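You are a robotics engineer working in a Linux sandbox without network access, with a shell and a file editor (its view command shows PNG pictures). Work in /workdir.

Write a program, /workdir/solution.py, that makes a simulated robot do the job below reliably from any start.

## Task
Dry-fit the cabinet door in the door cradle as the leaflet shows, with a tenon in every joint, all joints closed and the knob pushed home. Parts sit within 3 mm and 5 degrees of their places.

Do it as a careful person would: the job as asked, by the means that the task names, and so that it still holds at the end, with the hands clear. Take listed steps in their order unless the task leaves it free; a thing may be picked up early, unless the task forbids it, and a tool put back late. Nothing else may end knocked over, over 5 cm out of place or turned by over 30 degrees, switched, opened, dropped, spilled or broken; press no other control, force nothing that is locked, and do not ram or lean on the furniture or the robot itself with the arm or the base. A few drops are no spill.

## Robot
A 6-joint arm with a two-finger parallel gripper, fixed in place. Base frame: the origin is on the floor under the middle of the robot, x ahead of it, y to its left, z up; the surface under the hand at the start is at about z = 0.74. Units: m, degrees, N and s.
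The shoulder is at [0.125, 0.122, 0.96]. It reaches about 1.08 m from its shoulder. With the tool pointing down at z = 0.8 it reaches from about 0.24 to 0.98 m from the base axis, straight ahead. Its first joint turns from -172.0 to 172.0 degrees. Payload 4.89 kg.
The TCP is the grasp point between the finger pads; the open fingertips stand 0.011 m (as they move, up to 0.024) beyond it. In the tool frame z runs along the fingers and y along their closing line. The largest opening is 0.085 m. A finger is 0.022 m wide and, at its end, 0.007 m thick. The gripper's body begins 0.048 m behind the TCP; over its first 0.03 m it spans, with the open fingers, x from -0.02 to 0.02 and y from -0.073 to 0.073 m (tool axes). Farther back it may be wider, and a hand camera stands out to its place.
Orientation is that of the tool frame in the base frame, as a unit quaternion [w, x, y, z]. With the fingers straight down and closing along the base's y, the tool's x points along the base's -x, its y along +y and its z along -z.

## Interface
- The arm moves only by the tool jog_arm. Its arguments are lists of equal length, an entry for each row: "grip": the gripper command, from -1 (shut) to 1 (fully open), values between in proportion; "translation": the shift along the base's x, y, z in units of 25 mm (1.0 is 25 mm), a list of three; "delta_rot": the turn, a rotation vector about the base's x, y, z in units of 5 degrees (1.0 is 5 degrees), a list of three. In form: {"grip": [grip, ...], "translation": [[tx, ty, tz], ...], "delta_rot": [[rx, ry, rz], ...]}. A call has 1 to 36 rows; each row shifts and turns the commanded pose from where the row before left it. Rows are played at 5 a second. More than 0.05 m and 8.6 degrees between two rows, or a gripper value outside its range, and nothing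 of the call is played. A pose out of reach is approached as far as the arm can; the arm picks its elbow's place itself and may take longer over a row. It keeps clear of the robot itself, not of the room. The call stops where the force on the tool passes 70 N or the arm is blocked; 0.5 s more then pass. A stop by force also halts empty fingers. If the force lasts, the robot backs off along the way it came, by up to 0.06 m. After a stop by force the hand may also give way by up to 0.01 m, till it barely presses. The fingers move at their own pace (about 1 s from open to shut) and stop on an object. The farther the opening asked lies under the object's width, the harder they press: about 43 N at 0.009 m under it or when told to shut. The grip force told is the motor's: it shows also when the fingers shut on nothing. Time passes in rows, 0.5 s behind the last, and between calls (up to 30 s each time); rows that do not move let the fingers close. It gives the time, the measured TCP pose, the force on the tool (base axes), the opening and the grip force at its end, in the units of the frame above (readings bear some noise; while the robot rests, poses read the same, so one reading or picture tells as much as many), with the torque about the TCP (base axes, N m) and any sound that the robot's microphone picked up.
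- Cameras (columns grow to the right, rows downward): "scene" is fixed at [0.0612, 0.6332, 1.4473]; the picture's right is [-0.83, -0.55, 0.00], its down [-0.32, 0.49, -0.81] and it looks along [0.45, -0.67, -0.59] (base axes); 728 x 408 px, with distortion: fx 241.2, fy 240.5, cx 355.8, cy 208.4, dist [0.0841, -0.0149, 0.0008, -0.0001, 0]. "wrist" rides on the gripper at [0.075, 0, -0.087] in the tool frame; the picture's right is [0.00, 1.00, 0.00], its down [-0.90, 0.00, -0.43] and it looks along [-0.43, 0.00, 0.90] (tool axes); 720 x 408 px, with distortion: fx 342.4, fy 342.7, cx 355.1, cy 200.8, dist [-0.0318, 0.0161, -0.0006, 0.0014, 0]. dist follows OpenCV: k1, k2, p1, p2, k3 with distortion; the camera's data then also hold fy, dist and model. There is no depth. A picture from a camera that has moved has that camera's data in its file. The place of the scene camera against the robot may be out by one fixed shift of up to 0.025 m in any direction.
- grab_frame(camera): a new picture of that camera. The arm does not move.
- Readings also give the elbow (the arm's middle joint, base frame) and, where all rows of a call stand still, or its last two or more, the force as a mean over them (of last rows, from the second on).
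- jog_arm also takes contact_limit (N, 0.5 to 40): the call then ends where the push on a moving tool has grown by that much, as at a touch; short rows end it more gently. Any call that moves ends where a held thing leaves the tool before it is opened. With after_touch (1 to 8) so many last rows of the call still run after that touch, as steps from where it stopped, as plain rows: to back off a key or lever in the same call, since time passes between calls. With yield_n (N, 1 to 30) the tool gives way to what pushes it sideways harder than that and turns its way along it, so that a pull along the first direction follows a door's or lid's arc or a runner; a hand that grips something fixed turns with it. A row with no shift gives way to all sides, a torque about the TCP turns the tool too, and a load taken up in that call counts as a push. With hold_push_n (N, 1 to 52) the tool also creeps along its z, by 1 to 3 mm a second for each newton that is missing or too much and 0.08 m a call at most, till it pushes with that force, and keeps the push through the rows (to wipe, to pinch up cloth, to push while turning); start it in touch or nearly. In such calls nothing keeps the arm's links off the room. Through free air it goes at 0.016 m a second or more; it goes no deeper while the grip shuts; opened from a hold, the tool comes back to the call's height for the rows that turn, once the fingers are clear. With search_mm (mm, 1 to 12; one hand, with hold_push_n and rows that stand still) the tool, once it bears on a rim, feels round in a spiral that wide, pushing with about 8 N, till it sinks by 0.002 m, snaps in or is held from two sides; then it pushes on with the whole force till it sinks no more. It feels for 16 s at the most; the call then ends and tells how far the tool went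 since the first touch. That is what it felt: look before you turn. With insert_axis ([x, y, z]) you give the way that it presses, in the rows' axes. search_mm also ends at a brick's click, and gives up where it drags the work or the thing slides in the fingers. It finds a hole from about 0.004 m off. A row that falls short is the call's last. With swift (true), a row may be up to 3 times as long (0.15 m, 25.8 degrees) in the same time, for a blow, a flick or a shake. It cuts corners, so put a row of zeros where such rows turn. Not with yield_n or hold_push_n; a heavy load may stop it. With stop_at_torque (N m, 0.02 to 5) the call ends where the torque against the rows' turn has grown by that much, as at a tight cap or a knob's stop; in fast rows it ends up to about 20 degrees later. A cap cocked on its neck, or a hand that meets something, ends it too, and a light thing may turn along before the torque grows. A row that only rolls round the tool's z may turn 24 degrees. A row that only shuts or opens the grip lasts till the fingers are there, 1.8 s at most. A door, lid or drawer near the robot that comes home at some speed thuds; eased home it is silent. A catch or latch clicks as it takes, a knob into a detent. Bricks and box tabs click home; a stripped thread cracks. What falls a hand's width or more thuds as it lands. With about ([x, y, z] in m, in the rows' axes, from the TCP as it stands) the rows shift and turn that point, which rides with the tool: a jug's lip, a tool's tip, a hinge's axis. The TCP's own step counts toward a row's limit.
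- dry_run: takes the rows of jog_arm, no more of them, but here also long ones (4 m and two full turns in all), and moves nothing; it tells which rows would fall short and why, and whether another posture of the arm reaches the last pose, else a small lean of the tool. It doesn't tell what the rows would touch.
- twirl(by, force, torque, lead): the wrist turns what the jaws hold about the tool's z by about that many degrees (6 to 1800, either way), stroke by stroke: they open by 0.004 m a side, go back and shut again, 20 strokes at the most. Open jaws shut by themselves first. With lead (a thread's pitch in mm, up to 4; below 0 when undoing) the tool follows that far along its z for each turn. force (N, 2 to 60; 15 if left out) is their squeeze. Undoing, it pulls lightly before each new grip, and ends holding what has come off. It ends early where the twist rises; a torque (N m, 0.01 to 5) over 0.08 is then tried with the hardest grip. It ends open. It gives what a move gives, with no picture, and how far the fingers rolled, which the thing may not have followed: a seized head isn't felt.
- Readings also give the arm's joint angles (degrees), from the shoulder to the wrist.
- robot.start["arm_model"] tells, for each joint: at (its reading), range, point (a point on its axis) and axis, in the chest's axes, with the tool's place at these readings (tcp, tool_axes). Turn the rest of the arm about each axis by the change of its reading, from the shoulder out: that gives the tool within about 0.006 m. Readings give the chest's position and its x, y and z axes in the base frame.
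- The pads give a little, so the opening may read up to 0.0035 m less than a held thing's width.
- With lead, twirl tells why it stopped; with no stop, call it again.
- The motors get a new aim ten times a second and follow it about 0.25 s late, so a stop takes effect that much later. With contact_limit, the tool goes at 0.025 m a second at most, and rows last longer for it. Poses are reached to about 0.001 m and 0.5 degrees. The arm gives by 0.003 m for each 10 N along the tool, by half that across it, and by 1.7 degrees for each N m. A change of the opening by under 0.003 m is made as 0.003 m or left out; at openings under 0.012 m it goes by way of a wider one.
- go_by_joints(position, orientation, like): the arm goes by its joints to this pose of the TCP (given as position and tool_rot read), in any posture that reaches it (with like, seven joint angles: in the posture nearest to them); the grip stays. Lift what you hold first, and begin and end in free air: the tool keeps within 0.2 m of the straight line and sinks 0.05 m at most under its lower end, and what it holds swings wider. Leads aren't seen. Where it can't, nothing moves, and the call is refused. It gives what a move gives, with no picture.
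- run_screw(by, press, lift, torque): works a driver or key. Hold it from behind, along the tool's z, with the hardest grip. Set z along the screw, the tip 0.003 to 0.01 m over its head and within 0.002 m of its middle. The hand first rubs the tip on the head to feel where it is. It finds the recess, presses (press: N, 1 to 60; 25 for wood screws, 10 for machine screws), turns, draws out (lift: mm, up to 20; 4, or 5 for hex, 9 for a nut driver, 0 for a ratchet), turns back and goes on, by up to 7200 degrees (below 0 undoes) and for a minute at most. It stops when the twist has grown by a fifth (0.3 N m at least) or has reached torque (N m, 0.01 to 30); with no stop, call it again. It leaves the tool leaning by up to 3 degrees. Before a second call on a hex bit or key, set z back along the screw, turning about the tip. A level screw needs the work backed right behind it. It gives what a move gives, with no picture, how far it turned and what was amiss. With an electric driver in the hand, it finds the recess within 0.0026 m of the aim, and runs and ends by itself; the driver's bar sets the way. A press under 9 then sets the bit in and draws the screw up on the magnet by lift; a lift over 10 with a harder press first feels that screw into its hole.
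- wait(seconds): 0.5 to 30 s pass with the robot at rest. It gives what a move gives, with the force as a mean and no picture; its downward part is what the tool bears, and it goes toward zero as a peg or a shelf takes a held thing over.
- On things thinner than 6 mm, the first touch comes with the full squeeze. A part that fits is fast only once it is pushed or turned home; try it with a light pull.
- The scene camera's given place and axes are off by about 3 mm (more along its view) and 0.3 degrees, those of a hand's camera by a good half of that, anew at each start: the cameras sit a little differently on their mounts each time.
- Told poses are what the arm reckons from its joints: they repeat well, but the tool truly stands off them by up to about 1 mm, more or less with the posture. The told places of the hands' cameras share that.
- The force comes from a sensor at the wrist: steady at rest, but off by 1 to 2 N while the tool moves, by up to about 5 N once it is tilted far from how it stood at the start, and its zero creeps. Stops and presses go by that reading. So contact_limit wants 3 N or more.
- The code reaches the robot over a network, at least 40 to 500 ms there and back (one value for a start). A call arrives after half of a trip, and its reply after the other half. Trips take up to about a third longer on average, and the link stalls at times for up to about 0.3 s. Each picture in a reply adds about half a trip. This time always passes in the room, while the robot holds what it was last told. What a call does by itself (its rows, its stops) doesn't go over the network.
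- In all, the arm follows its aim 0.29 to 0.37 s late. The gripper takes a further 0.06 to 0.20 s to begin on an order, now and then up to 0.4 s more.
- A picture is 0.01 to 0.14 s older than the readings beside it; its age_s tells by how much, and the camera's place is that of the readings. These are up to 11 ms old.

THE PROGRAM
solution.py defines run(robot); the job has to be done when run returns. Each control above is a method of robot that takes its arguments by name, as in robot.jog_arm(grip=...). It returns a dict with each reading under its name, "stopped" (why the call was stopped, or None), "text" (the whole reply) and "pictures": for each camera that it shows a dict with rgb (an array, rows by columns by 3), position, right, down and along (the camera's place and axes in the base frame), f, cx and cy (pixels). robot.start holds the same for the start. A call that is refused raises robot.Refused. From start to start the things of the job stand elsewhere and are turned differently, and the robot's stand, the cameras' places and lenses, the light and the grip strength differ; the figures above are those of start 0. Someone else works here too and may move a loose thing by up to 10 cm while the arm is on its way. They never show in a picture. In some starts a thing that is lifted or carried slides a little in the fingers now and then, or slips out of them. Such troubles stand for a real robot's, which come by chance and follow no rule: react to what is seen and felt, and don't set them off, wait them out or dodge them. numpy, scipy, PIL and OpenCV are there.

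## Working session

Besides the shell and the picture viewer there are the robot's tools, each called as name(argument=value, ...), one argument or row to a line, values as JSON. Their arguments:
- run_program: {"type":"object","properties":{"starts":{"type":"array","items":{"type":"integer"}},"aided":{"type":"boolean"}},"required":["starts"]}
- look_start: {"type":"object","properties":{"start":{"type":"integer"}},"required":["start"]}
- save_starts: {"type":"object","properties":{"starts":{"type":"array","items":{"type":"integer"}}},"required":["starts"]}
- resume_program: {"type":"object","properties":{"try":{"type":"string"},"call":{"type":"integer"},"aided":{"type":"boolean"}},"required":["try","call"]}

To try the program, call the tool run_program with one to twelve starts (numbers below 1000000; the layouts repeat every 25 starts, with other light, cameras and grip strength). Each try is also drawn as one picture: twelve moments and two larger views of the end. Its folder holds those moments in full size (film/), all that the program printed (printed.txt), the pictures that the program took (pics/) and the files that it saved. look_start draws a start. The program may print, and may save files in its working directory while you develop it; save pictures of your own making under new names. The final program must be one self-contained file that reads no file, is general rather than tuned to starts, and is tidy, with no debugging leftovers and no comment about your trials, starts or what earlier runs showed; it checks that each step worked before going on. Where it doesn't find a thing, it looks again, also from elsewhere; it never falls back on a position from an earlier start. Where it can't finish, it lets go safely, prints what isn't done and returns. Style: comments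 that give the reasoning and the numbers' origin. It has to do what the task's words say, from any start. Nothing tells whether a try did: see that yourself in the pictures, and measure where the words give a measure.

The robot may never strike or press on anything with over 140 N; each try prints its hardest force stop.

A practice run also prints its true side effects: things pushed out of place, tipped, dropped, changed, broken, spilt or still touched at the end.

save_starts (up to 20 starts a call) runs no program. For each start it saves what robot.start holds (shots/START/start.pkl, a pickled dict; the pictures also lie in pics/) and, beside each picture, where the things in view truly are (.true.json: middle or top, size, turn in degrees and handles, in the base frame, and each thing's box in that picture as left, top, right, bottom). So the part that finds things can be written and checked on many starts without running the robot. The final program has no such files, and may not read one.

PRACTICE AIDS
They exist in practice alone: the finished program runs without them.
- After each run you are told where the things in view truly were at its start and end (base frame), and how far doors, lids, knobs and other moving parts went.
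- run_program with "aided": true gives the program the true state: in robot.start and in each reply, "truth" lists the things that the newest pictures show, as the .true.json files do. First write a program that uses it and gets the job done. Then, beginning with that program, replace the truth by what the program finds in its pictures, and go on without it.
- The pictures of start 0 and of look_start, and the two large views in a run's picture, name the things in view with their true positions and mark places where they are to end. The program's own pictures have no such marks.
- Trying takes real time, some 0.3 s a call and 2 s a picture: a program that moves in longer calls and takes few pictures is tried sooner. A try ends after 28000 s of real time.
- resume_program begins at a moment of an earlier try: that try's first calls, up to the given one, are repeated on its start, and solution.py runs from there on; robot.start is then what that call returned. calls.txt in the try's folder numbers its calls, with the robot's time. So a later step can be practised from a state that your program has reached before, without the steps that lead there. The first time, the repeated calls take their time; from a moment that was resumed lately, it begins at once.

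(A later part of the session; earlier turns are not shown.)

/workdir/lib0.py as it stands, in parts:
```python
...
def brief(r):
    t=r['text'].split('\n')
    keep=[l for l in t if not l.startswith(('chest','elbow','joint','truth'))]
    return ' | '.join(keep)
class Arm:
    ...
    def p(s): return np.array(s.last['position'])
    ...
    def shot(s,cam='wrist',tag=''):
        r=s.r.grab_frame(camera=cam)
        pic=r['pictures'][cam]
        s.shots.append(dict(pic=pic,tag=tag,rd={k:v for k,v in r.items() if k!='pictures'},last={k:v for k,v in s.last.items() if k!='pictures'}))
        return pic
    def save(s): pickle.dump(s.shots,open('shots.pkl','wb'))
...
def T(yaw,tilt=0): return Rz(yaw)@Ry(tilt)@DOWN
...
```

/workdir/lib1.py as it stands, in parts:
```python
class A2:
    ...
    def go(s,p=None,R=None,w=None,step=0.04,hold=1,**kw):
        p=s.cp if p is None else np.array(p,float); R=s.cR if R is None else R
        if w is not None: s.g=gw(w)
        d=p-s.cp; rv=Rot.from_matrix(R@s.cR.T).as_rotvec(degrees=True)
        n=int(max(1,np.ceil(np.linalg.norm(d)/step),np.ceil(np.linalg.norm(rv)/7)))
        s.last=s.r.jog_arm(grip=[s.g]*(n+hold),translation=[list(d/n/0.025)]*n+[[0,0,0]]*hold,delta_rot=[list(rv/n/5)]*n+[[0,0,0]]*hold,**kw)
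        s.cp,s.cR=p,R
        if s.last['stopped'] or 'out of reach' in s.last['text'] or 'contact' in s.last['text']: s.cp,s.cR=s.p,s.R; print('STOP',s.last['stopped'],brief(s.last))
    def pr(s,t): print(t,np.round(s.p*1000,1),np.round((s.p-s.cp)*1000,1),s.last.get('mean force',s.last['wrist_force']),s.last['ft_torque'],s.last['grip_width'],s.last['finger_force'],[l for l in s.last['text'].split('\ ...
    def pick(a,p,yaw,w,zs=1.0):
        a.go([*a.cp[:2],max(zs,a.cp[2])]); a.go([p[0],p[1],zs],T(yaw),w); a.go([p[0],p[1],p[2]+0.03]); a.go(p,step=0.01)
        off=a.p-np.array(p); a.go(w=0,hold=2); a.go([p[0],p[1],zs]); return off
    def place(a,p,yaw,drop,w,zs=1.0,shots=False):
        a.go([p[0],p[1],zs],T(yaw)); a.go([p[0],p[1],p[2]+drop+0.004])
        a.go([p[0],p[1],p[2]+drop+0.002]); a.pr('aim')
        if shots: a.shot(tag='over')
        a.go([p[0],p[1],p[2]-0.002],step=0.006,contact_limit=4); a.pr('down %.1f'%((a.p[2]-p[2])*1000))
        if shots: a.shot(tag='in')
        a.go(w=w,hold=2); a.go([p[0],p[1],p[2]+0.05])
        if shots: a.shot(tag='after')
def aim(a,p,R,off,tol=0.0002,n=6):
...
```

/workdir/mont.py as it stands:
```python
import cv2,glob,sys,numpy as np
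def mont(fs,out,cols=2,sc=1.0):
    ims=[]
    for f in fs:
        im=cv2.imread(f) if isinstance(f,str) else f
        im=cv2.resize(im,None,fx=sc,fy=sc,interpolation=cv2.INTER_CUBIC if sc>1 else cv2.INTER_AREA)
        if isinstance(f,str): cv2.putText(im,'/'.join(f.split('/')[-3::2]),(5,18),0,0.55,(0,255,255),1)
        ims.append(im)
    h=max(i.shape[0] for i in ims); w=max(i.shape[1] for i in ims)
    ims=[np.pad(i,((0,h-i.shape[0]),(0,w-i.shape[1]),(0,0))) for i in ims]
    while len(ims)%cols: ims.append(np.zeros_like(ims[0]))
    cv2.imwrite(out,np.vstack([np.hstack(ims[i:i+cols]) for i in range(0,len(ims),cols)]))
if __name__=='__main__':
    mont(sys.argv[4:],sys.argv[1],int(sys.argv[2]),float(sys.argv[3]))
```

View /tmp/m0.png

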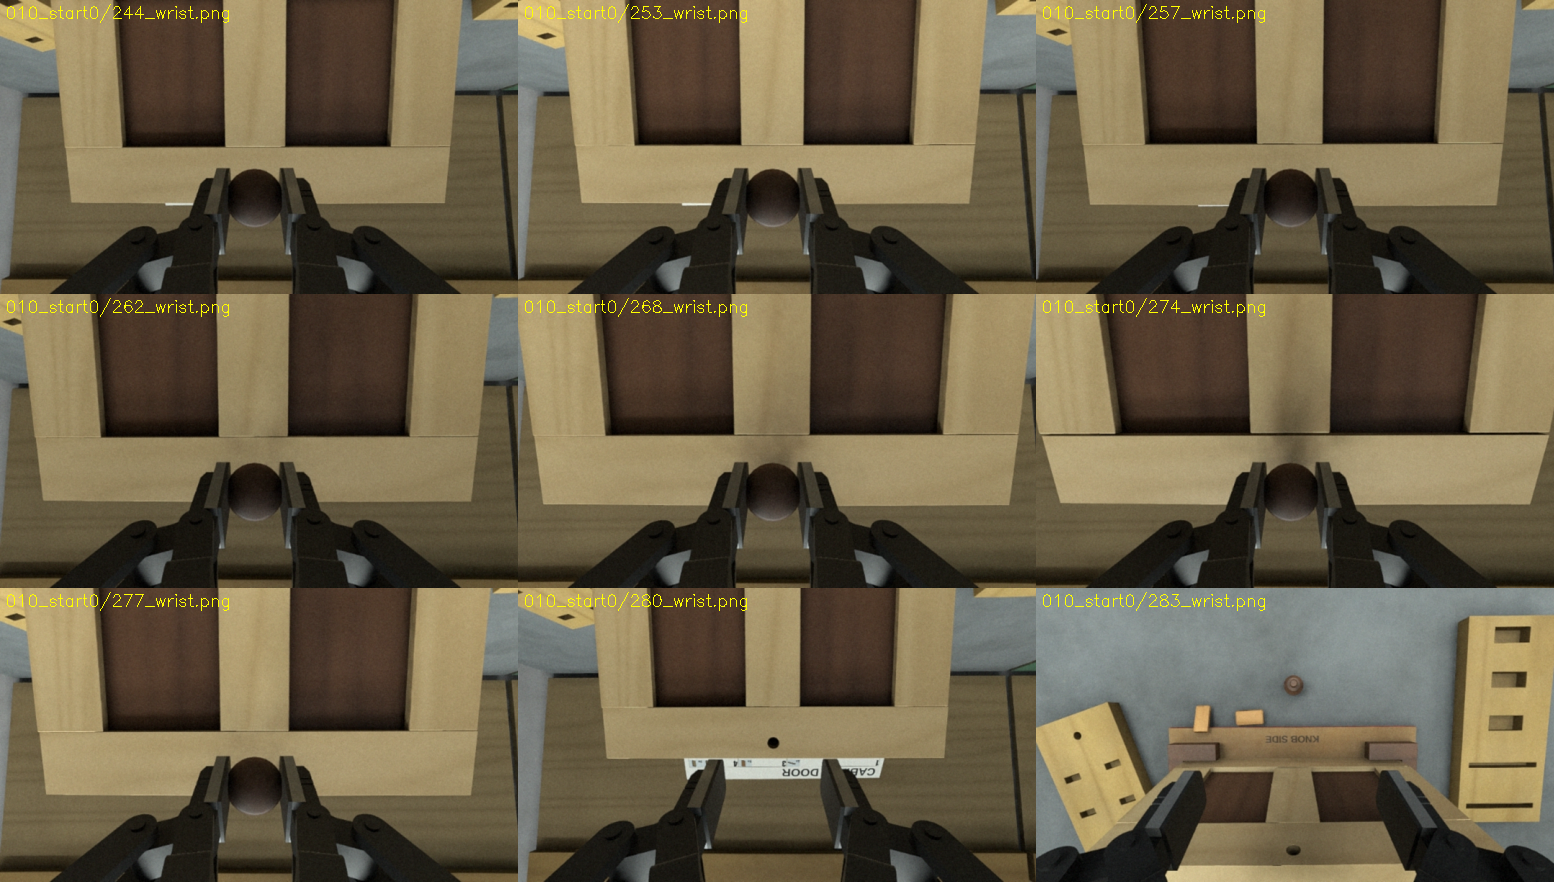

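```bash
cd /workdir; python3 - <<'E'
s=open('lib1.py').read()
s=s.replace("a.go([p[0],p[1],p[2]+drop+0.002]); a.pr('aim')","aim(a,np.array([p[0],p[1],p[2]+drop+0.002]),T(yaw),np.zeros(3),tol=0.0003,n=3)")
s=s.replace("a.go([p[0],p[1],p[2]-0.002],step=0.006,contact_limit=4)","a.go([*a.cp[:2],p[2]-0.004],step=0.006,contact_limit=8)")
s=s.replace("s.cp,s.cR=s.p,s.R; print('STOP',s.last['stopped'],brief(s.last))","s.cp=p-d*(1-np.clip((s.p-p+d)@d/(d@d),0,1))")
open('lib1.py','w').write(s)
E
cat > knob.py <<'E'
def knob(a):
    a.go([0.6,-0.13,1.03],T(0),0.045); R=T(90,10)
    head=np.array([0.6067,-0.161,0.7725]); a.go([0.6,-0.16,0.95],R); aim(a,head+[0,0,0.03],R,np.array([0,0,0.012]),n=3); a.shot(tag='pre'); a.go(a.cp-[0,0,0.03],step=0.01,hold=2)
    off=a.R.T@(np.array([0.6067,-0.161,0.74])-a.p); off[1]=0; print(off)
    a.go(w=0,hold=2); a.go([0.6,-0.16,0.95]); a.shot(tag='held'); a.go(R=T(0))
    R=T(0,-80); a.go([0.6,-0.1,0.96],R); aim(a,np.array([0.69,-0.0999,0.938]),R,off); a.shot(tag='aim'); aim(a,np.array([0.698,-0.0999,0.938]),R,off); a.shot(tag='aim')
    for k in range(9):
        a.go(a.cp+[0.003,0,0],hold=3); print(np.round((a.p+a.R@off)*1000,1),end=' '); a.pr('push')
        if k in(2,5,8): a.shot(tag='push')
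    a.go(a.cp-[0.003*(k+1)-0.016,0,0],step=0.003); a.pr('back'); a.shot(tag='back')
    a.go(w=0.05,hold=2); a.pr('open'); a.go(a.cp-0.05*R[:,2]); a.shot(tag='after')
    a.go([0.6,-0.1,1.0]); a.go([0.67,-0.1,1.0],T(0,20),0.085); a.shot(tag='top')
E
cat > main.py <<'E'
def run(robot):
    a=A2(robot)
    X,Y=0.7099,-0.1
    a.pick([0.8169,-0.0888,0.785],100.14,0.045); a.place([X,Y,0.797],90,0.022,0.04)
    ten=[(0.706,-0.358),(0.758,-0.34),(0.810,-0.322),(0.727,-0.419),(0.779,-0.401),(0.831,-0.383)]
    for k in range(3):
        a.pick([*ten[k],0.801],-71,0.03,zs=0.9); a.place([X,Y+(k-1)*0.127,0.8255],-90,0.0205,0.03,zs=0.9)
    a.pick([0.5509,0.3521,0.838],23.55,0.045); a.place([X,Y,0.895],90,0.0195,0.04)
    a.pick([0.54955,0.0803,0.838],66.5,0.045); a.place([X,Y-0.127,0.895],90,0.0195,0.04,zs=1.04)
    a.pick([0.893,0.206,0.838],44,0.045); a.place([X,Y+0.127,0.895],90,0.0195,0.04,zs=1.04)
    for k in (0,1):
        a.pick([0.71+0.06*k,0.2,0.862],90,0.03,zs=1.06); a.place([X,Y+(k-.5)*0.127,0.903],90,0.118,0.03,zs=1.06)
    for k in range(3):
        a.go([*a.cp[:2],1.0]); a.go(R=T(0)); a.pick([*ten[k+3],0.801],-71,0.03,zs=1.0); a.place([X,Y+(k-1)*0.127,0.9355],-90,0.0205,0.03)
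    a.go([X,Y,1.0]); a.go(R=T(0)); a.shot(tag='door')
    a.pick([0.5235,-0.1245,0.785],95.7,0.045,zs=1.03); a.go(R=T(0)); a.go(R=T(-90));  a.place([X,Y,0.952],-90,0.0195,0.04,zs=1.03)
    knob(a)
    a.save()
E
cat lib0.py lib1.py knob.py main.py > solution.py
```

```text
(no output)
```

run_program(
  starts=[0],
  aided=true,
)

```text
start 0: the program ran to its end; ended at 498 s after 244 calls; force stops 0; side effects: none; picture: runs/011_start0/film.png
truly, at the start (base frame, m): plain door stile middle [0.817, -0.089, 0.762], turned 100.0 degrees; bored door stile middle [0.524, -0.125, 0.762], turned 96.0 degrees; door end rail middle [0.55, 0.08, 0.795], turned 67.0 degrees; beech tenon middle [0.706, -0.358, 0.772], turned -71.0 degrees; beech tenon middle [0.779, -0.401, 0.772], turned -71.0 degrees; twin-grooved rail middle [0.551, 0.352, 0.795], turned -156.0 degrees; beech tenon middle [0.727, -0.419, 0.772], turned -71.0 degrees; door end rail middle [0.893, 0.206, 0.795], turned -136.0 degrees; beech tenon middle [0.758, -0.34, 0.772], turned -71.0 degrees; walnut door panel middle [0.71, 0.2, 0.81], turned -90.0 degrees; walnut door panel middle [0.77, 0.2, 0.81], turned -90.0 degrees; walnut door knob middle [0.607, -0.161, 0.76], turned 156.0 degrees; tenon block middle [0.74, -0.38, 0.752], turned -71.0 degrees; rail stand middle [0.65, 0.2, 0.752], turned -90.0 degrees; cabinet door leaflet middle [1.001, -0.071, 0.873], turned -94.0 degrees
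truly, at the end (base frame, m): plain door stile middle [0.71, -0.1, 0.774], turned 90.0 degrees; bored door stile middle [0.709, -0.107, 0.884], turned -89.0 degrees; door end rail middle [0.71, -0.229, 0.853], turned 91.0 degrees; beech tenon middle [0.579, -0.103, 0.744], turned -120.0 degrees; twin-grooved rail middle [0.635, -0.037, 0.763], turned 5.0 degrees; beech tenon middle [0.689, 0.043, 0.791], turned -76.0 degrees; door end rail middle [0.717, 0.106, 0.75], turned 87.0 degrees; beech tenon middle [0.71, -0.1, 0.796], turned -90.0 degrees; beech tenon middle [0.711, -0.042, 0.805], turned 0.0 degrees; walnut door panel middle [0.784, -0.066, 0.752], turned -4.0 degrees; walnut door panel middle [0.561, -0.034, 0.743], turned -89.0 degrees; walnut door knob middle [0.671, -0.013, 0.762], turned -27.0 degrees; cabinet door leaflet middle [1.001, -0.071, 0.873], turned -94.0 degrees; tenon block middle [0.742, -0.379, 0.752], turned -71.0 degrees; rail stand middle [0.653, 0.2, 0.752], turned -90.0 degrees
226.8  894.5] [-0.7  2.   0. ] [-0.4, 0.7, 1.7] [-0.11, -0.03, 0.02] 0.0201 42.3 []
aimed 2 [-0.6  0.4 -1.1] [ 0.    0.97 -0.4 ]
down 21.0 [710.4  26.2 916. ] [ 2.4  1.9 12.6] [-0.2, 1.2, 2.6] [-0.07, 0.03, 0.01] 0.0201 42.3 []
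aimed 2 [-0.2  0.  -0.7] [ 0.    0.97 -0.4 ]
down 115.1 [ 710.4 -163.4 1018.1] [3.1 1.4 6.3] [-0.1, 0.5, 1.5] [-0.1, 0.0, 0.01] 0.006 41.9 []
aimed 2 [-0.2 -0.   0.4] [ 0.08  1.05 -0.4 ]
down 60.4 [710.7 -36.7 963.4] [3.3 1.6 0. ] [0.3, 0.4, 2.0] [-0.06, -0.03, 0.01] 0.006 41.6 []
aimed 2 [-0.2 -0.4  0. ] [-0.16 -0.97 -0.65]
down -0.8 [ 710.7 -226.5  934.7] [4.  1.5 3.2] [0.6, 0.9, 7.6] [-0.08, -0.03, 0.01] 0.0081 42.4 []
aimed 2 [ 0.1 -0.1 -0.2] [ 0.16 -0.97 -0.49]
down -4.1 [709.9 -99.9 931.4] [ 3.6  1.4 -0.1] [0.2, 0.4, 0.7] [-0.07, -0.01, 0.03] 0.0081 42.5 []
aimed 2 [-0.2  0.3  0. ] [-0.08 -1.21 -0.4 ]
down -3.6 [709.9  27.1 931.9] [4.1 2.1 0.4] [0.7, 0.5, 0.6] [-0.09, 0.07, 0.03] 0.0081 42.8 []
aimed 2 [-0.1 -0.5 -0.3] [ 0.   -0.97 -0.81]
down -3.5 [710.1 -99.6 948.5] [4.3 2.5 0.5] [0.5, 0.7, 0.8] [-0.33, 0.04, 0.03] 0.0201 42.9 []
aimed 2 [-0.1  -0.79  0.41] [ 0.15  0.85 -0.56]
[-0.00524095  0.          0.0440743 ]
aimed 5 [-0.1  -0.18  0.22] [ 0.78 -0.3   0.5 ]
aimed 5 [-0.1   0.32  0.02] [ 0.78 -0.3   0.5 ]
[700.4 -99.7 937.9] push [656.1 -99.3 940.6] [ 3.   3.3 -0.2] [2.01, 2.08, 1.16] [0.0, 0.24, -0.29] 0.0276 42.6 []
[ 704.2 -100.3  938.1] push [659.9 -99.8 940.8] [3.8 2.8 0. ] [1.81, 1.92, 1.07] [-0.02, 0.22, -0.28] 0.0276 43.3 []
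[ 707.1 -100.   938. ] push [662.8 -99.5 940.7] [ 3.7  3.1 -0.1] [1.87, 2.07, 1.09] [-0.03, 0.21, -0.29] 0.0276 42.9 []
[709.6 -99.7 938.2] push [665.3 -99.2 940.9] [3.2 3.4 0.1] [1.98, 1.91, 0.97] [-0.03, 0.21, -0.27] 0.0276 43.0 []
[713.1 -99.7 938. ] push [668.8 -99.3 940.7] [ 3.7  3.3 -0.1] [2.12, 2.2, 1.05] [-0.03, 0.24, -0.32] 0.0276 42.4 []
[ 715.8 -100.6  937.9] push [ 671.5 -100.1  940.6] [ 3.4  2.5 -0.2] [1.75, 2.1, 1.07] [-0.02, 0.19, -0.3] 0.0276 42.7 []
[ 719.2 -100.2  938.2] push [674.9 -99.7 940.9] [3.8 2.9 0.1] [1.79, 1.94, 0.94] [-0.03, 0.21, -0.26] 0.0276 43.5 []
[ 721.5 -100.   938.2] push [677.2 -99.5 940.9] [3.1 3.1 0.1] [1.79, 2.01, 1.14] [-0.02, 0.19, -0.31] 0.0276 42.7 []
[ 725.3 -100.2  938.4] push [681.  -99.7 941.1] [3.9 2.9 0.3] [2.0, 2.09, 0.92] [-0.02, 0.21, -0.29] 0.0276 42.7 []
back [669.1 -99.7 941. ] [3.  2.9 0.2] [2.4, 2.0, 1.1] [-0.02, 0.22, -0.29] 0.0276 43.0 []
open [669.1 -99.7 939.9] [ 3.   2.9 -0.9] [2.51, 2.19, 1.17] [-0.01, 0.24, -0.28] 0.0495 0.1 []
```

```bash
cd /workdir; grep ^down runs/011_start0/printed.txt | cut -c1-70; python3 mont.py /tmp/m0.png 3 0.72 $(ls runs/011_start0/pics/*wrist.png | tail -n 9)
```

```text
down 0.2 [710.6 -99.6 797.2] [-0.3  1.   0. ] [-0.5, 0.4, 0.4] [0.02, 
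down -0.2 [ 709.7 -226.4  825.3] [-0.8  1.2  0. ] [-0.1, 0.2, 1.4] [-0
down -0.3 [709.9 -99.3 825.2] [-0.8  1.7  0. ] [-0.2, 0.6, 2.0] [0.04,
down 20.3 [709.9  26.8 845.8] [-0.6  1.7  0. ] [0.1, 0.4, 1.4] [-0.03,
down 18.5 [ 710.  -100.4  913.5] [-0.6  0.2  0. ] [0.0, 0.2, 2.0] [-0.
down -0.5 [ 710.1 -226.8  894.5] [-0.7  2.   0. ] [-0.4, 0.7, 1.7] [-0
down 21.0 [710.4  26.2 916. ] [ 2.4  1.9 12.6] [-0.2, 1.2, 2.6] [-0.07
down 115.1 [ 710.4 -163.4 1018.1] [3.1 1.4 6.3] [-0.1, 0.5, 1.5] [-0.1
down 60.4 [710.7 -36.7 963.4] [3.3 1.6 0. ] [0.3, 0.4, 2.0] [-0.06, -0
down -0.8 [ 710.7 -226.5  934.7] [4.  1.5 3.2] [0.6, 0.9, 7.6] [-0.08,
down -4.1 [709.9 -99.9 931.4] [ 3.6  1.4 -0.1] [0.2, 0.4, 0.7] [-0.07,
down -3.6 [709.9  27.1 931.9] [4.1 2.1 0.4] [0.7, 0.5, 0.6] [-0.09, 0.
down -3.5 [710.1 -99.6 948.5] [4.3 2.5 0.5] [0.5, 0.7, 0.8] [-0.33, 0.
```

View /tmp/m0.png

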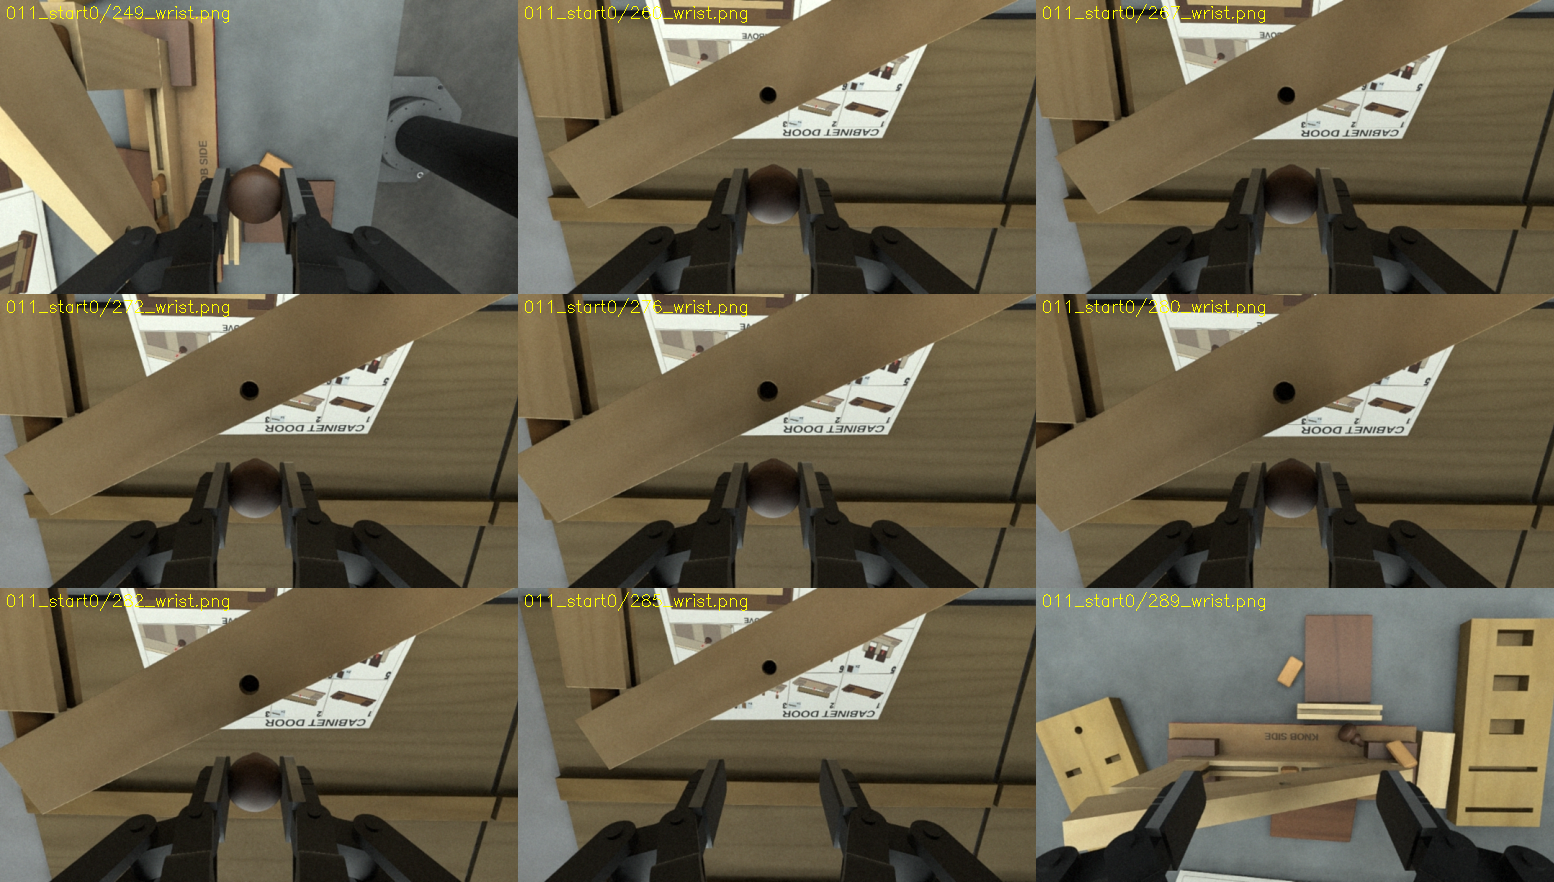

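```bash
cd /workdir; cat > main.py <<'E'
def run(robot):
    a=A2(robot)
    a.go([*a.cp[:2],1.1])
    for x,y,t in [(0.48,-0.42,5),(0.48,-0.1,5),(0.48,0.25,5),(0.73,0.27,8),(0.75,-0.07,8),(0.70,-0.38,8)]:
        a.go([x,y,1.1],T(0,t),hold=2); a.shot(tag='survey')
    for yaw in (90,-90):
        a.go(R=T(0)); a.go([0.74,-0.1,1.03],T(yaw,15),hold=2); a.shot(tag='cal')
    a.save()
E
cat lib0.py lib1.py main.py > solution.py
```

```text
(no output)
```

run_program(
  starts=[25,26,27,28,29,30,31,32,33,34,35,36],
  aided=true,
)

```text
start 25: the program ran to its end; ended at 33 s after 19 calls; force stops 0; side effects: none; picture: runs/012_start25/film.png
truly, at the start (base frame, m): plain door stile middle [0.817, -0.089, 0.762], turned 100.0 degrees; bored door stile middle [0.524, -0.125, 0.762], turned 96.0 degrees; door end rail middle [0.55, 0.08, 0.795], turned 67.0 degrees; beech tenon middle [0.706, -0.358, 0.772], turned -71.0 degrees; beech tenon middle [0.779, -0.401, 0.772], turned -71.0 degrees; twin-grooved rail middle [0.551, 0.352, 0.795], turned -156.0 degrees; beech tenon middle [0.727, -0.419, 0.772], turned -71.0 degrees; beech tenon middle [0.81, -0.323, 0.772], turned -71.0 degrees; door end rail middle [0.893, 0.206, 0.795], turned -136.0 degrees; beech tenon middle [0.758, -0.341, 0.772], turned -71.0 degrees; beech tenon middle [0.831, -0.384, 0.772], turned -71.0 degrees; walnut door panel middle [0.71, 0.2, 0.81], turned -90.0 degrees; walnut door panel middle [0.77, 0.2, 0.81], turned -90.0 degrees; walnut door knob middle [0.607, -0.161, 0.76], turned 156.0 degrees; rail stand middle [0.65, 0.2, 0.752], turned -90.0 degrees
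truly, at the end (base frame, m): plain door stile middle [0.817, -0.089, 0.762], turned 100.0 degrees; bored door stile middle [0.524, -0.125, 0.762], turned 96.0 degrees; door end rail middle [0.55, 0.08, 0.795], turned 67.0 degrees; beech tenon middle [0.706, -0.358, 0.772], turned -71.0 degrees; beech tenon middle [0.779, -0.401, 0.772], turned -71.0 degrees; twin-grooved rail middle [0.551, 0.352, 0.795], turned -156.0 degrees; beech tenon middle [0.727, -0.419, 0.772], turned -71.0 degrees; beech tenon middle [0.81, -0.323, 0.772], turned -71.0 degrees; door end rail middle [0.893, 0.206, 0.795], turned -136.0 degrees; beech tenon middle [0.758, -0.341, 0.772], turned -71.0 degrees; beech tenon middle [0.831, -0.384, 0.772], turned -71.0 degrees; walnut door panel middle [0.71, 0.2, 0.81], turned -90.0 degrees; walnut door panel middle [0.77, 0.2, 0.81], turned -90.0 degrees; walnut door knob middle [0.607, -0.161, 0.76], turned 156.0 degrees; cabinet door leaflet middle [1.001, -0.072, 0.873], turned -94.0 degrees; tenon block middle [0.74, -0.381, 0.752], turned -71.0 degrees

start 26: the program ran to its end; ended at 33 s after 19 calls; force stops 0; side effects: none; picture: runs/012_start26/film.png
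truly, at the start (base frame, m): plain door stile middle [0.738, -0.229, 0.762], turned -90.0 degrees; bored door stile middle [0.46, -0.276, 0.762], turned -102.0 degrees; door end rail middle [0.657, 0.015, 0.795], turned -173.0 degrees; beech tenon middle [0.654, -0.509, 0.772], turned -116.0 degrees; beech tenon middle [0.676, -0.59, 0.772], turned -116.0 degrees; twin-grooved rail middle [0.555, -0.143, 0.795], turned -124.0 degrees; beech tenon middle [0.626, -0.566, 0.772], turned -116.0 degrees; beech tenon middle [0.753, -0.557, 0.772], turned -116.0 degrees; door end rail middle [0.795, -0.172, 0.795], turned -115.0 degrees; beech tenon middle [0.704, -0.533, 0.772], turned -116.0 degrees; beech tenon middle [0.725, -0.614, 0.772], turned -116.0 degrees; walnut door panel middle [0.684, 0.128, 0.81], turned -84.0 degrees; walnut door panel middle [0.744, 0.134, 0.81], turned -84.0 degrees; walnut door knob middle [0.567, -0.312, 0.76], turned 148.0 degrees; rail stand middle [0.625, 0.121, 0.752], turned -84.0 degrees
truly, at the end (base frame, m): plain door stile middle [0.738, -0.229, 0.762], turned -90.0 degrees; bored door stile middle [0.46, -0.276, 0.762], turned -102.0 degrees; door end rail middle [0.657, 0.015, 0.795], turned -173.0 degrees; beech tenon middle [0.654, -0.509, 0.772], turned -116.0 degrees; beech tenon middle [0.676, -0.59, 0.772], turned -116.0 degrees; twin-grooved rail middle [0.555, -0.143, 0.795], turned -124.0 degrees; beech tenon middle [0.626, -0.566, 0.772], turned -116.0 degrees; beech tenon middle [0.753, -0.557, 0.772], turned -116.0 degrees; door end rail middle [0.795, -0.172, 0.795], turned -115.0 degrees; beech tenon middle [0.704, -0.533, 0.772], turned -116.0 degrees; beech tenon middle [0.725, -0.614, 0.772],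 turned -116.0 degrees; walnut door panel middle [0.684, 0.128, 0.81], turned -84.0 degrees; walnut door panel middle [0.744, 0.134, 0.81], turned -84.0 degrees; walnut door knob middle [0.567, -0.312, 0.76], turned 148.0 degrees; cabinet door leaflet middle [0.956, -0.246, 0.873], turned -89.0 degrees; rail stand middle [0.625, 0.121, 0.752], turned -84.0 degrees

start 27: the program ran to its end; ended at 36 s after 19 calls; force stops 0; side effects: none; picture: runs/012_start27/film.png
truly, at the start (base frame, m): plain door stile middle [0.749, -0.058, 0.762], turned -90.0 degrees; bored door stile middle [0.651, 0.016, 0.762], turned 83.0 degrees; door end rail middle [0.74, 0.379, 0.795], turned 167.0 degrees; beech tenon middle [0.817, -0.295, 0.772], turned -112.0 degrees; beech tenon middle [0.845, -0.375, 0.772], turned -112.0 degrees; twin-grooved rail middle [0.754, 0.152, 0.795], turned 167.0 degrees; beech tenon middle [0.794, -0.355, 0.772], turned -112.0 degrees; beech tenon middle [0.92, -0.336, 0.772], turned -112.0 degrees; door end rail middle [0.617, 0.214, 0.795], turned -20.0 degrees; beech tenon middle [0.868, -0.315, 0.772], turned -112.0 degrees; beech tenon middle [0.896, -0.395, 0.772], turned -112.0 degrees; walnut door panel middle [0.86, 0.25, 0.81], turned -90.0 degrees; walnut door panel middle [0.92, 0.25, 0.81], turned -90.0 degrees; walnut door knob middle [0.652, -0.285, 0.76], turned 52.0 degrees; rail stand middle [0.8, 0.25, 0.752], turned -90.0 degrees
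truly, at the end (base frame, m): plain door stile middle [0.749, -0.058, 0.762], turned -90.0 degrees; bored door stile middle [0.651, 0.016, 0.762], turned 83.0 degrees; door end rail middle [0.74, 0.379, 0.795], turned 167.0 degrees; beech tenon middle [0.817, -0.295, 0.772], turned -112.0 degrees; beech tenon middle [0.845, -0.375, 0.772], turned -112.0 degrees; twin-grooved rail middle [0.754, 0.152, 0.795], turned 167.0 degrees; beech tenon middle [0.794, -0.355, 0.772], turned -112.0 degrees; beech tenon middle [0.92, -0.336, 0.772], turned -112.0 degrees; door end rail middle [0.617, 0.214, 0.795], turned -20.0 degrees; beech tenon middle [0.868, -0.315, 0.772], turned -112.0 degrees; beech tenon middle [0.896, -0.395, 0.772], turned -112.0 degrees; walnut door panel middle [0.86, 0.25, 0.81], turned -90.0 degrees; walnut door panel middle [0.92, 0.25, 0.81], turned -90.0 degrees; walnut door knob middle [0.652, -0.285, 0.76], turned 52.0 degrees; tenon block middle [0.829, -0.334, 0.752], turned -112.0 degrees; cabinet door leaflet middle [1.131, -0.034, 0.873], turned -87.0 degrees

start 28: the program ran to its end; ended at 32 s after 19 calls; force stops 0; side effects: none; picture: runs/012_start28/film.png
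truly, at the start (base frame, m): plain door stile middle [0.785, -0.103, 0.762], turned -86.0 degrees; bored door stile middle [0.642, -0.149, 0.762], turned -91.0 degrees; door end rail middle [0.765, 0.369, 0.795], turned -97.0 degrees; beech tenon middle [0.767, -0.369, 0.772], turned -75.0 degrees; beech tenon middle [0.837, -0.417, 0.772], turned -75.0 degrees; beech tenon middle [0.783, -0.431, 0.772], turned -75.0 degrees; beech tenon middle [0.873, -0.341, 0.772], turned -75.0 degrees; door end rail middle [0.679, 0.068, 0.795], turned -9.0 degrees; beech tenon middle [0.82, -0.355, 0.772], turned -75.0 degrees; beech tenon middle [0.89, -0.403, 0.772], turned -75.0 degrees; walnut door panel middle [0.869, 0.293, 0.81], turned -83.0 degrees; walnut door panel middle [0.929, 0.301, 0.81], turned -83.0 degrees; walnut door knob middle [0.723, -0.231, 0.76], turned 120.0 degrees
truly, at the end (base frame, m): plain door stile middle [0.785, -0.103, 0.762], turned -86.0 degrees; bored door stile middle [0.642, -0.149, 0.762], turned -91.0 degrees; door end rail middle [0.765, 0.369, 0.795], turned -97.0 degrees; beech tenon middle [0.767, -0.369, 0.772], turned -75.0 degrees; beech tenon middle [0.837, -0.417, 0.772], turned -75.0 degrees; beech tenon middle [0.783, -0.431, 0.772], turned -75.0 degrees; beech tenon middle [0.873, -0.341, 0.772], turned -75.0 degrees; door end rail middle [0.679, 0.068, 0.795], turned -9.0 degrees; beech tenon middle [0.82, -0.355, 0.772], turned -75.0 degrees; beech tenon middle [0.89, -0.403, 0.772], turned -75.0 degrees; walnut door panel middle [0.869, 0.293, 0.81], turned -83.0 degrees; walnut door panel middle [0.929, 0.301, 0.81], turned -83.0 degrees; walnut door knob middle [0.723, -0.231, 0.76], turned 120.0 degrees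; tenon block middle [0.799, -0.393, 0.752], turned -75.0 degrees

start 29: the program ran to its end; ended at 36 s after 19 calls; force stops 0; side effects: none; picture: runs/012_start29/film.png
truly, at the start (base frame, m): plain door stile middle [0.633, -0.087, 0.762], turned 73.0 degrees; bored door stile middle [0.89, -0.211, 0.762], turned -84.0 degrees; door end rail middle [0.631, 0.132, 0.795], turned -78.0 degrees; beech tenon middle [0.657, -0.341, 0.772], turned -85.0 degrees; beech tenon middle [0.718, -0.4, 0.772], turned -85.0 degrees; twin-grooved rail middle [0.92, -0.018, 0.795], turned 19.0 degrees; beech tenon middle [0.663, -0.405, 0.772], turned -85.0 degrees; beech tenon middle [0.767, -0.331, 0.772], turned -85.0 degrees; door end rail middle [0.536, 0.14, 0.795], turned -3.0 degrees; beech tenon middle [0.712, -0.336, 0.772], turned -85.0 degrees; beech tenon middle [0.773, -0.395, 0.772], turned -85.0 degrees; walnut door panel middle [0.82, 0.263, 0.81], turned -69.0 degrees; walnut door panel middle [0.876, 0.284, 0.81], turned -69.0 degrees; walnut door knob middle [0.877, -0.472, 0.76], turned 149.0 degrees; tenon block middle [0.685, -0.371, 0.752], turned -85.0 degrees
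truly, at the end (base frame, m): plain door stile middle [0.633, -0.087, 0.762], turned 73.0 degrees; bored door stile middle [0.89, -0.211, 0.762], turned -84.0 degrees; door end rail middle [0.631, 0.132, 0.795], turned -78.0 degrees; beech tenon middle [0.657, -0.341, 0.772], turned -85.0 degrees; beech tenon middle [0.718, -0.4, 0.772], turned -85.0 degrees; twin-grooved rail middle [0.92, -0.018, 0.795], turned 19.0 degrees; beech tenon middle [0.663, -0.405, 0.772], turned -85.0 degrees; beech tenon middle [0.767, -0.331, 0.772], turned -85.0 degrees; door end rail middle [0.536, 0.14, 0.795], turned -3.0 degrees; beech tenon middle [0.712, -0.336, 0.772], turned -85.0 degrees; beech tenon middle [0.773, -0.395, 0.772], turned -85.0 degrees; walnut door panel middle [0.82, 0.263, 0.81], turned -69.0 degrees; walnut door panel middle [0.876, 0.284, 0.81], turned -69.0 degrees; walnut door knob middle [0.877, -0.472, 0.76], turned 149.0 degrees; cabinet door leaflet middle [1.065, -0.118, 0.873], turned -89.0 degrees; tenon block middle [0.685, -0.371, 0.752], turned -85.0 degrees

start 30: the program ran to its end; ended at 33 s after 19 calls; force stops 0; side effects: none; picture: runs/012_start30/film.png
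truly, at the start (base frame, m): plain door stile middle [0.73, -0.156, 0.762], turned -84.0 degrees; bored door stile middle [0.653, -0.15, 0.762], turned -95.0 degrees; door end rail middle [0.655, 0.043, 0.795], turned 129.0 degrees; beech tenon middle [0.858, -0.342, 0.772], turned -83.0 degrees; beech tenon middle [0.921, -0.398, 0.772], turned -83.0 degrees; twin-grooved rail middle [0.947, 0.062, 0.795], turned -83.0 degrees; beech tenon middle [0.867, -0.405, 0.772], turned -83.0 degrees; beech tenon middle [0.968, -0.328, 0.772], turned -83.0 degrees; door end rail middle [0.761, 0.111, 0.795], turned 25.0 degrees; beech tenon middle [0.913, -0.335, 0.772], turned -83.0 degrees; beech tenon middle [0.976, -0.391, 0.772], turned -83.0 degrees; walnut door panel middle [0.895, 0.175, 0.81], turned -99.0 degrees; walnut door panel middle [0.954, 0.165, 0.81], turned -99.0 degrees; walnut door knob middle [0.662, -0.374, 0.76], turned 123.0 degrees
truly, at the end (base frame, m): plain door stile middle [0.73, -0.156, 0.762], turned -84.0 degrees; bored door stile middle [0.653, -0.15, 0.762], turned -95.0 degrees; door end rail middle [0.655, 0.043, 0.795], turned 129.0 degrees; beech tenon middle [0.858, -0.342, 0.772], turned -83.0 degrees; beech tenon middle [0.921, -0.398, 0.772], turned -83.0 degrees; twin-grooved rail middle [0.947, 0.062, 0.795], turned -83.0 degrees; beech tenon middle [0.867, -0.405, 0.772], turned -83.0 degrees; beech tenon middle [0.968, -0.328, 0.772], turned -83.0 degrees; door end rail middle [0.761, 0.111, 0.795], turned 25.0 degrees; beech tenon middle [0.913, -0.335, 0.772], turned -83.0 degrees; beech tenon middle [0.976, -0.391, 0.772], turned -83.0 degrees; walnut door panel middle [0.895, 0.175, 0.81], turned -99.0 degrees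; walnut door panel middle [0.954, 0.165, 0.81], turned -99.0 degrees; walnut door knob middle [0.662, -0.374, 0.76], turned 123.0 degrees; rail stand middle [0.836, 0.184, 0.752], turned -99.0 degrees; tenon block middle [0.887, -0.37, 0.752], turned -83.0 degrees

start 31: the program ran to its end; ended at 32 s after 19 calls; force stops 0; side effects: none; picture: runs/012_start31/film.png
truly, at the start (base frame, m): plain door stile middle [0.654, 0.028, 0.762], turned -94.0 degrees; bored door stile middle [0.534, -0.025, 0.762], turned -88.0 degrees; door end rail middle [0.53, 0.316, 0.795], turned 177.0 degrees; beech tenon middle [0.796, -0.283, 0.772], turned -95.0 degrees; beech tenon middle [0.845, -0.352, 0.772], turned -95.0 degrees; twin-grooved rail middle [0.861, 0.133, 0.795], turned -148.0 degrees; beech tenon middle [0.79, -0.347, 0.772], turned -95.0 degrees; beech tenon middle [0.906, -0.294, 0.772], turned -95.0 degrees; door end rail middle [0.907, 0.283, 0.795], turned 54.0 degrees; beech tenon middle [0.851, -0.289, 0.772], turned -95.0 degrees; beech tenon middle [0.9, -0.358, 0.772], turned -95.0 degrees; walnut door panel middle [0.76, 0.3, 0.81], turned -90.0 degrees; walnut door panel middle [0.82, 0.3, 0.81], turned -90.0 degrees; walnut door knob middle [0.636, -0.343, 0.76], turned 137.0 degrees
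truly, at the end (base frame, m): plain door stile middle [0.654, 0.028, 0.762], turned -94.0 degrees; bored door stile middle [0.534, -0.025, 0.762], turned -88.0 degrees; door end rail middle [0.53, 0.316, 0.795], turned 177.0 degrees; beech tenon middle [0.796, -0.283, 0.772], turned -95.0 degrees; beech tenon middle [0.845, -0.352, 0.772], turned -95.0 degrees; twin-grooved rail middle [0.861, 0.133, 0.795], turned -148.0 degrees; beech tenon middle [0.79, -0.347, 0.772], turned -95.0 degrees; beech tenon middle [0.906, -0.294, 0.772], turned -95.0 degrees; door end rail middle [0.907, 0.283, 0.795], turned 54.0 degrees; beech tenon middle [0.851, -0.289, 0.772], turned -95.0 degrees; beech tenon middle [0.9, -0.358, 0.772], turned -95.0 degrees; walnut door panel middle [0.76, 0.3, 0.81], turned -90.0 degrees; walnut door panel middle [0.82, 0.3, 0.81], turned -90.0 degrees; walnut door knob middle [0.636, -0.343, 0.76], turned 137.0 degrees; tenon block middle [0.818, -0.318, 0.752], turned -95.0 degrees; cabinet door leaflet middle [1.07, -0.024, 0.873], turned -88.0 degrees

start 32: the program ran to its end; ended at 30 s after 19 calls; force stops 0; side effects: none; picture: runs/012_start32/film.png
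truly, at the start (base frame, m): plain door stile middle [0.539, -0.039, 0.762], turned -101.0 degrees; bored door stile middle [0.45, -0.214, 0.762], turned -97.0 degrees; door end rail middle [0.44, 0.17, 0.795], turned -128.0 degrees; beech tenon middle [0.59, -0.414, 0.772], turned -54.0 degrees; beech tenon middle [0.672, -0.433, 0.772], turned -54.0 degrees; twin-grooved rail middle [0.524, 0.364, 0.795], turned -92.0 degrees; beech tenon middle [0.628, -0.465, 0.772], turned -54.0 degrees; beech tenon middle [0.679, -0.349, 0.772], turned -54.0 degrees; door end rail middle [0.726, 0.105, 0.795], turned 137.0 degrees; beech tenon middle [0.635, -0.381, 0.772], turned -54.0 degrees; beech tenon middle [0.717, -0.401, 0.772], turned -54.0 degrees; walnut door panel middle [0.735, 0.246, 0.81], turned -94.0 degrees; walnut door panel middle [0.795, 0.242, 0.81], turned -94.0 degrees; walnut door knob middle [0.651, -0.07, 0.772], turned 33.0 degrees; tenon block middle [0.629, -0.425, 0.752], turned -54.0 degrees
truly, at the end (base frame, m): plain door stile middle [0.539, -0.039, 0.762], turned -101.0 degrees; bored door stile middle [0.45, -0.214, 0.762], turned -97.0 degrees; door end rail middle [0.44, 0.17, 0.795], turned -128.0 degrees; beech tenon middle [0.59, -0.414, 0.772], turned -54.0 degrees; beech tenon middle [0.672, -0.433, 0.772], turned -54.0 degrees; twin-grooved rail middle [0.524, 0.364, 0.795], turned -92.0 degrees; beech tenon middle [0.628, -0.465, 0.772], turned -54.0 degrees; beech tenon middle [0.679, -0.349, 0.772], turned -54.0 degrees; door end rail middle [0.726, 0.105, 0.795], turned 137.0 degrees; beech tenon middle [0.635, -0.381, 0.772], turned -54.0 degrees; beech tenon middle [0.717, -0.401, 0.772], turned -54.0 degrees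; walnut door panel middle [0.735, 0.246, 0.81], turned -94.0 degrees; walnut door panel middle [0.795, 0.242, 0.81], turned -94.0 degrees; walnut door knob middle [0.651, -0.07, 0.772], turned 33.0 degrees; cabinet door leaflet middle [0.951, -0.127, 0.873], turned -91.0 degrees; tenon block middle [0.629, -0.425, 0.752], turned -54.0 degrees

start 33: the program ran to its end; ended at 31 s after 19 calls; force stops 0; side effects: none; picture: runs/012_start33/film.png
truly, at the start (base frame, m): plain door stile middle [0.698, -0.006, 0.762], turned 101.0 degrees; bored door stile middle [0.605, -0.127, 0.762], turned -85.0 degrees; door end rail middle [0.641, 0.172, 0.795], turned -174.0 degrees; beech tenon middle [0.79, -0.305, 0.772], turned -104.0 degrees; beech tenon middle [0.829, -0.38, 0.772], turned -104.0 degrees; twin-grooved rail middle [0.602, 0.114, 0.795], turned -59.0 degrees; beech tenon middle [0.775, -0.367, 0.772], turned -104.0 degrees; beech tenon middle [0.897, -0.331, 0.772], turned -104.0 degrees; door end rail middle [0.937, 0.105, 0.795], turned 49.0 degrees; beech tenon middle [0.844, -0.318, 0.772], turned -104.0 degrees; beech tenon middle [0.882, -0.393, 0.772], turned -104.0 degrees; walnut door panel middle [0.848, 0.3, 0.81], turned -90.0 degrees; walnut door panel middle [0.908, 0.3, 0.81], turned -90.0 degrees; walnut door knob middle [0.788, -0.513, 0.76], turned -23.0 degrees; rail stand middle [0.788, 0.3, 0.752], turned -90.0 degrees
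truly, at the end (base frame, m): plain door stile middle [0.698, -0.006, 0.762], turned 101.0 degrees; bored door stile middle [0.605, -0.127, 0.762], turned -85.0 degrees; door end rail middle [0.641, 0.172, 0.795], turned -174.0 degrees; beech tenon middle [0.79, -0.305, 0.772], turned -104.0 degrees; beech tenon middle [0.829, -0.38, 0.772], turned -104.0 degrees; twin-grooved rail middle [0.602, 0.114, 0.795], turned -59.0 degrees; beech tenon middle [0.775, -0.367, 0.772], turned -104.0 degrees; beech tenon middle [0.897, -0.331, 0.772], turned -104.0 degrees; door end rail middle [0.937, 0.105, 0.795], turned 49.0 degrees; beech tenon middle [0.844, -0.318, 0.772], turned -104.0 degrees; beech tenon middle [0.882, -0.393, 0.772], turned -104.0 degrees; walnut door panel middle [0.848, 0.3, 0.81], turned -90.0 degrees; walnut door panel middle [0.908, 0.3, 0.81], turned -90.0 degrees; walnut door knob middle [0.788, -0.513, 0.76], turned -23.0 degrees; tenon block middle [0.807, -0.342, 0.752], turned -104.0 degrees; cabinet door leaflet middle [1.068, -0.18, 0.873], turned -83.0 degrees

start 34: the program ran to its end; ended at 34 s after 19 calls; force stops 0; side effects: none; picture: runs/012_start34/film.png
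truly, at the start (base frame, m): plain door stile middle [0.559, -0.025, 0.762], turned 76.0 degrees; bored door stile middle [0.469, 0.053, 0.762], turned -88.0 degrees; door end rail middle [0.604, 0.178, 0.795], turned 135.0 degrees; beech tenon middle [0.711, -0.325, 0.772], turned -75.0 degrees; beech tenon middle [0.781, -0.373, 0.772], turned -75.0 degrees; twin-grooved rail middle [0.849, 0.241, 0.795], turned 13.0 degrees; beech tenon middle [0.728, -0.387, 0.772], turned -75.0 degrees; beech tenon middle [0.817, -0.297, 0.772], turned -75.0 degrees; door end rail middle [0.559, 0.399, 0.795], turned 108.0 degrees; beech tenon middle [0.764, -0.311, 0.772], turned -75.0 degrees; beech tenon middle [0.834, -0.359, 0.772], turned -75.0 degrees; walnut door panel middle [0.71, 0.3, 0.81], turned -90.0 degrees; walnut door panel middle [0.77, 0.3, 0.81], turned -90.0 degrees; walnut door knob middle [0.821, -0.086, 0.76], turned -123.0 degrees; tenon block middle [0.743, -0.35, 0.752], turned -75.0 degrees
truly, at the end (base frame, m): plain door stile middle [0.559, -0.025, 0.762], turned 76.0 degrees; bored door stile middle [0.469, 0.053, 0.762], turned -88.0 degrees; door end rail middle [0.604, 0.178, 0.795], turned 135.0 degrees; beech tenon middle [0.711, -0.325, 0.772], turned -75.0 degrees; beech tenon middle [0.781, -0.373, 0.772], turned -75.0 degrees; twin-grooved rail middle [0.849, 0.241, 0.795], turned 13.0 degrees; beech tenon middle [0.728, -0.387, 0.772], turned -75.0 degrees; beech tenon middle [0.817, -0.297, 0.772], turned -75.0 degrees; door end rail middle [0.559, 0.399, 0.795], turned 108.0 degrees; beech tenon middle [0.764, -0.311, 0.772], turned -75.0 degrees; beech tenon middle [0.834, -0.359, 0.772], turned -75.0 degrees; walnut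 door panel middle [0.71, 0.3, 0.81], turned -90.0 degrees; walnut door panel middle [0.77, 0.3, 0.81], turned -90.0 degrees; walnut door knob middle [0.821, -0.086, 0.76], turned -123.0 degrees; cabinet door leaflet middle [0.974, -0.033, 0.873], turned -88.0 degrees; tenon block middle [0.743, -0.35, 0.752], turned -75.0 degrees

start 35: the program ran to its end; ended at 34 s after 19 calls; force stops 0; side effects: none; picture: runs/012_start35/film.png
truly, at the start (base frame, m): plain door stile middle [0.627, -0.124, 0.762], turned -92.0 degrees; bored door stile middle [0.519, -0.108, 0.762], turned 91.0 degrees; door end rail middle [0.573, -0.062, 0.795], turned -73.0 degrees; beech tenon middle [0.662, -0.387, 0.772], turned -88.0 degrees; beech tenon middle [0.72, -0.448, 0.772], turned -88.0 degrees; twin-grooved rail middle [0.978, 0.089, 0.795], turned 22.0 degrees; beech tenon middle [0.665, -0.45, 0.772], turned -88.0 degrees; beech tenon middle [0.772, -0.382, 0.772], turned -88.0 degrees; door end rail middle [0.875, 0.001, 0.795], turned 27.0 degrees; beech tenon middle [0.717, -0.384, 0.772], turned -88.0 degrees; beech tenon middle [0.774, -0.446, 0.772], turned -88.0 degrees; walnut door panel middle [0.768, 0.177, 0.81], turned -94.0 degrees; walnut door panel middle [0.828, 0.173, 0.81], turned -94.0 degrees; walnut door knob middle [0.688, -0.191, 0.76], turned -64.0 degrees; rail stand middle [0.708, 0.181, 0.752], turned -94.0 degrees
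truly, at the end (base frame, m): plain door stile middle [0.627, -0.124, 0.762], turned -92.0 degrees; bored door stile middle [0.519, -0.108, 0.762], turned 91.0 degrees; door end rail middle [0.573, -0.062, 0.795], turned -73.0 degrees; beech tenon middle [0.662, -0.387, 0.772], turned -88.0 degrees; beech tenon middle [0.72, -0.448, 0.772], turned -88.0 degrees; twin-grooved rail middle [0.978, 0.089, 0.795], turned 22.0 degrees; beech tenon middle [0.665, -0.45, 0.772], turned -88.0 degrees; beech tenon middle [0.772, -0.382, 0.772], turned -88.0 degrees; door end rail middle [0.875, 0.001, 0.795], turned 27.0 degrees; beech tenon middle [0.717, -0.384, 0.772], turned -88.0 degrees; beech tenon middle [0.774, -0.446, 0.772], turned -88.0 degrees; walnut door panel middle [0.768, 0.177, 0.81], turned -94.0 degrees; walnut door panel middle [0.828, 0.173, 0.81], turned -94.0 degrees; walnut door knob middle [0.688, -0.191, 0.76], turned -64.0 degrees; cabinet door leaflet middle [1.041, -0.166, 0.873], turned -96.0 degrees; rail stand middle [0.708, 0.181, 0.752], turned -94.0 degrees

start 36: the program ran to its end; ended at 35 s after 19 calls; force stops 0; side effects: none; picture: runs/012_start36/film.png
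truly, at the start (base frame, m): plain door stile middle [0.681, -0.075, 0.762], turned -101.0 degrees; bored door stile middle [0.604, -0.207, 0.762], turned -93.0 degrees; door end rail middle [0.84, 0.405, 0.795], turned 92.0 degrees; beech tenon middle [0.725, -0.268, 0.772], turned -90.0 degrees; beech tenon middle [0.78, -0.332, 0.772], turned -90.0 degrees; twin-grooved rail middle [0.917, 0.01, 0.795], turned 27.0 degrees; beech tenon middle [0.725, -0.332, 0.772], turned -90.0 degrees; beech tenon middle [0.835, -0.268, 0.772], turned -90.0 degrees; door end rail middle [0.959, 0.117, 0.795], turned -126.0 degrees; beech tenon middle [0.78, -0.268, 0.772], turned -90.0 degrees; beech tenon middle [0.835, -0.332, 0.772], turned -90.0 degrees; walnut door panel middle [0.854, 0.26, 0.81], turned -96.0 degrees; walnut door panel middle [0.913, 0.253, 0.81], turned -96.0 degrees; walnut door knob middle [0.718, -0.424, 0.76], turned 121.0 degrees; rail stand middle [0.794, 0.266, 0.752], turned -96.0 degrees
truly, at the end (base frame, m): plain door stile middle [0.681, -0.075, 0.762], turned -101.0 degrees; bored door stile middle [0.604, -0.207, 0.762], turned -93.0 degrees; door end rail middle [0.84, 0.405, 0.795], turned 92.0 degrees; beech tenon middle [0.725, -0.268, 0.772], turned -90.0 degrees; beech tenon middle [0.78, -0.332, 0.772], turned -90.0 degrees; twin-grooved rail middle [0.917, 0.01, 0.795], turned 27.0 degrees; beech tenon middle [0.725, -0.332, 0.772], turned -90.0 degrees; beech tenon middle [0.835, -0.268, 0.772], turned -90.0 degrees; door end rail middle [0.959, 0.117, 0.795], turned -126.0 degrees; beech tenon middle [0.78, -0.268, 0.772], turned -90.0 degrees; beech tenon middle [0.835, -0.332, 0.772], turned -90.0 degrees; walnut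 door panel middle [0.854, 0.26, 0.81], turned -96.0 degrees; walnut door panel middle [0.913, 0.253, 0.81], turned -96.0 degrees; walnut door knob middle [0.718, -0.424, 0.76], turned 121.0 degrees; tenon block middle [0.75, -0.3, 0.752], turned -90.0 degrees; cabinet door leaflet middle [1.095, 0.023, 0.873], turned -90.0 degrees
```

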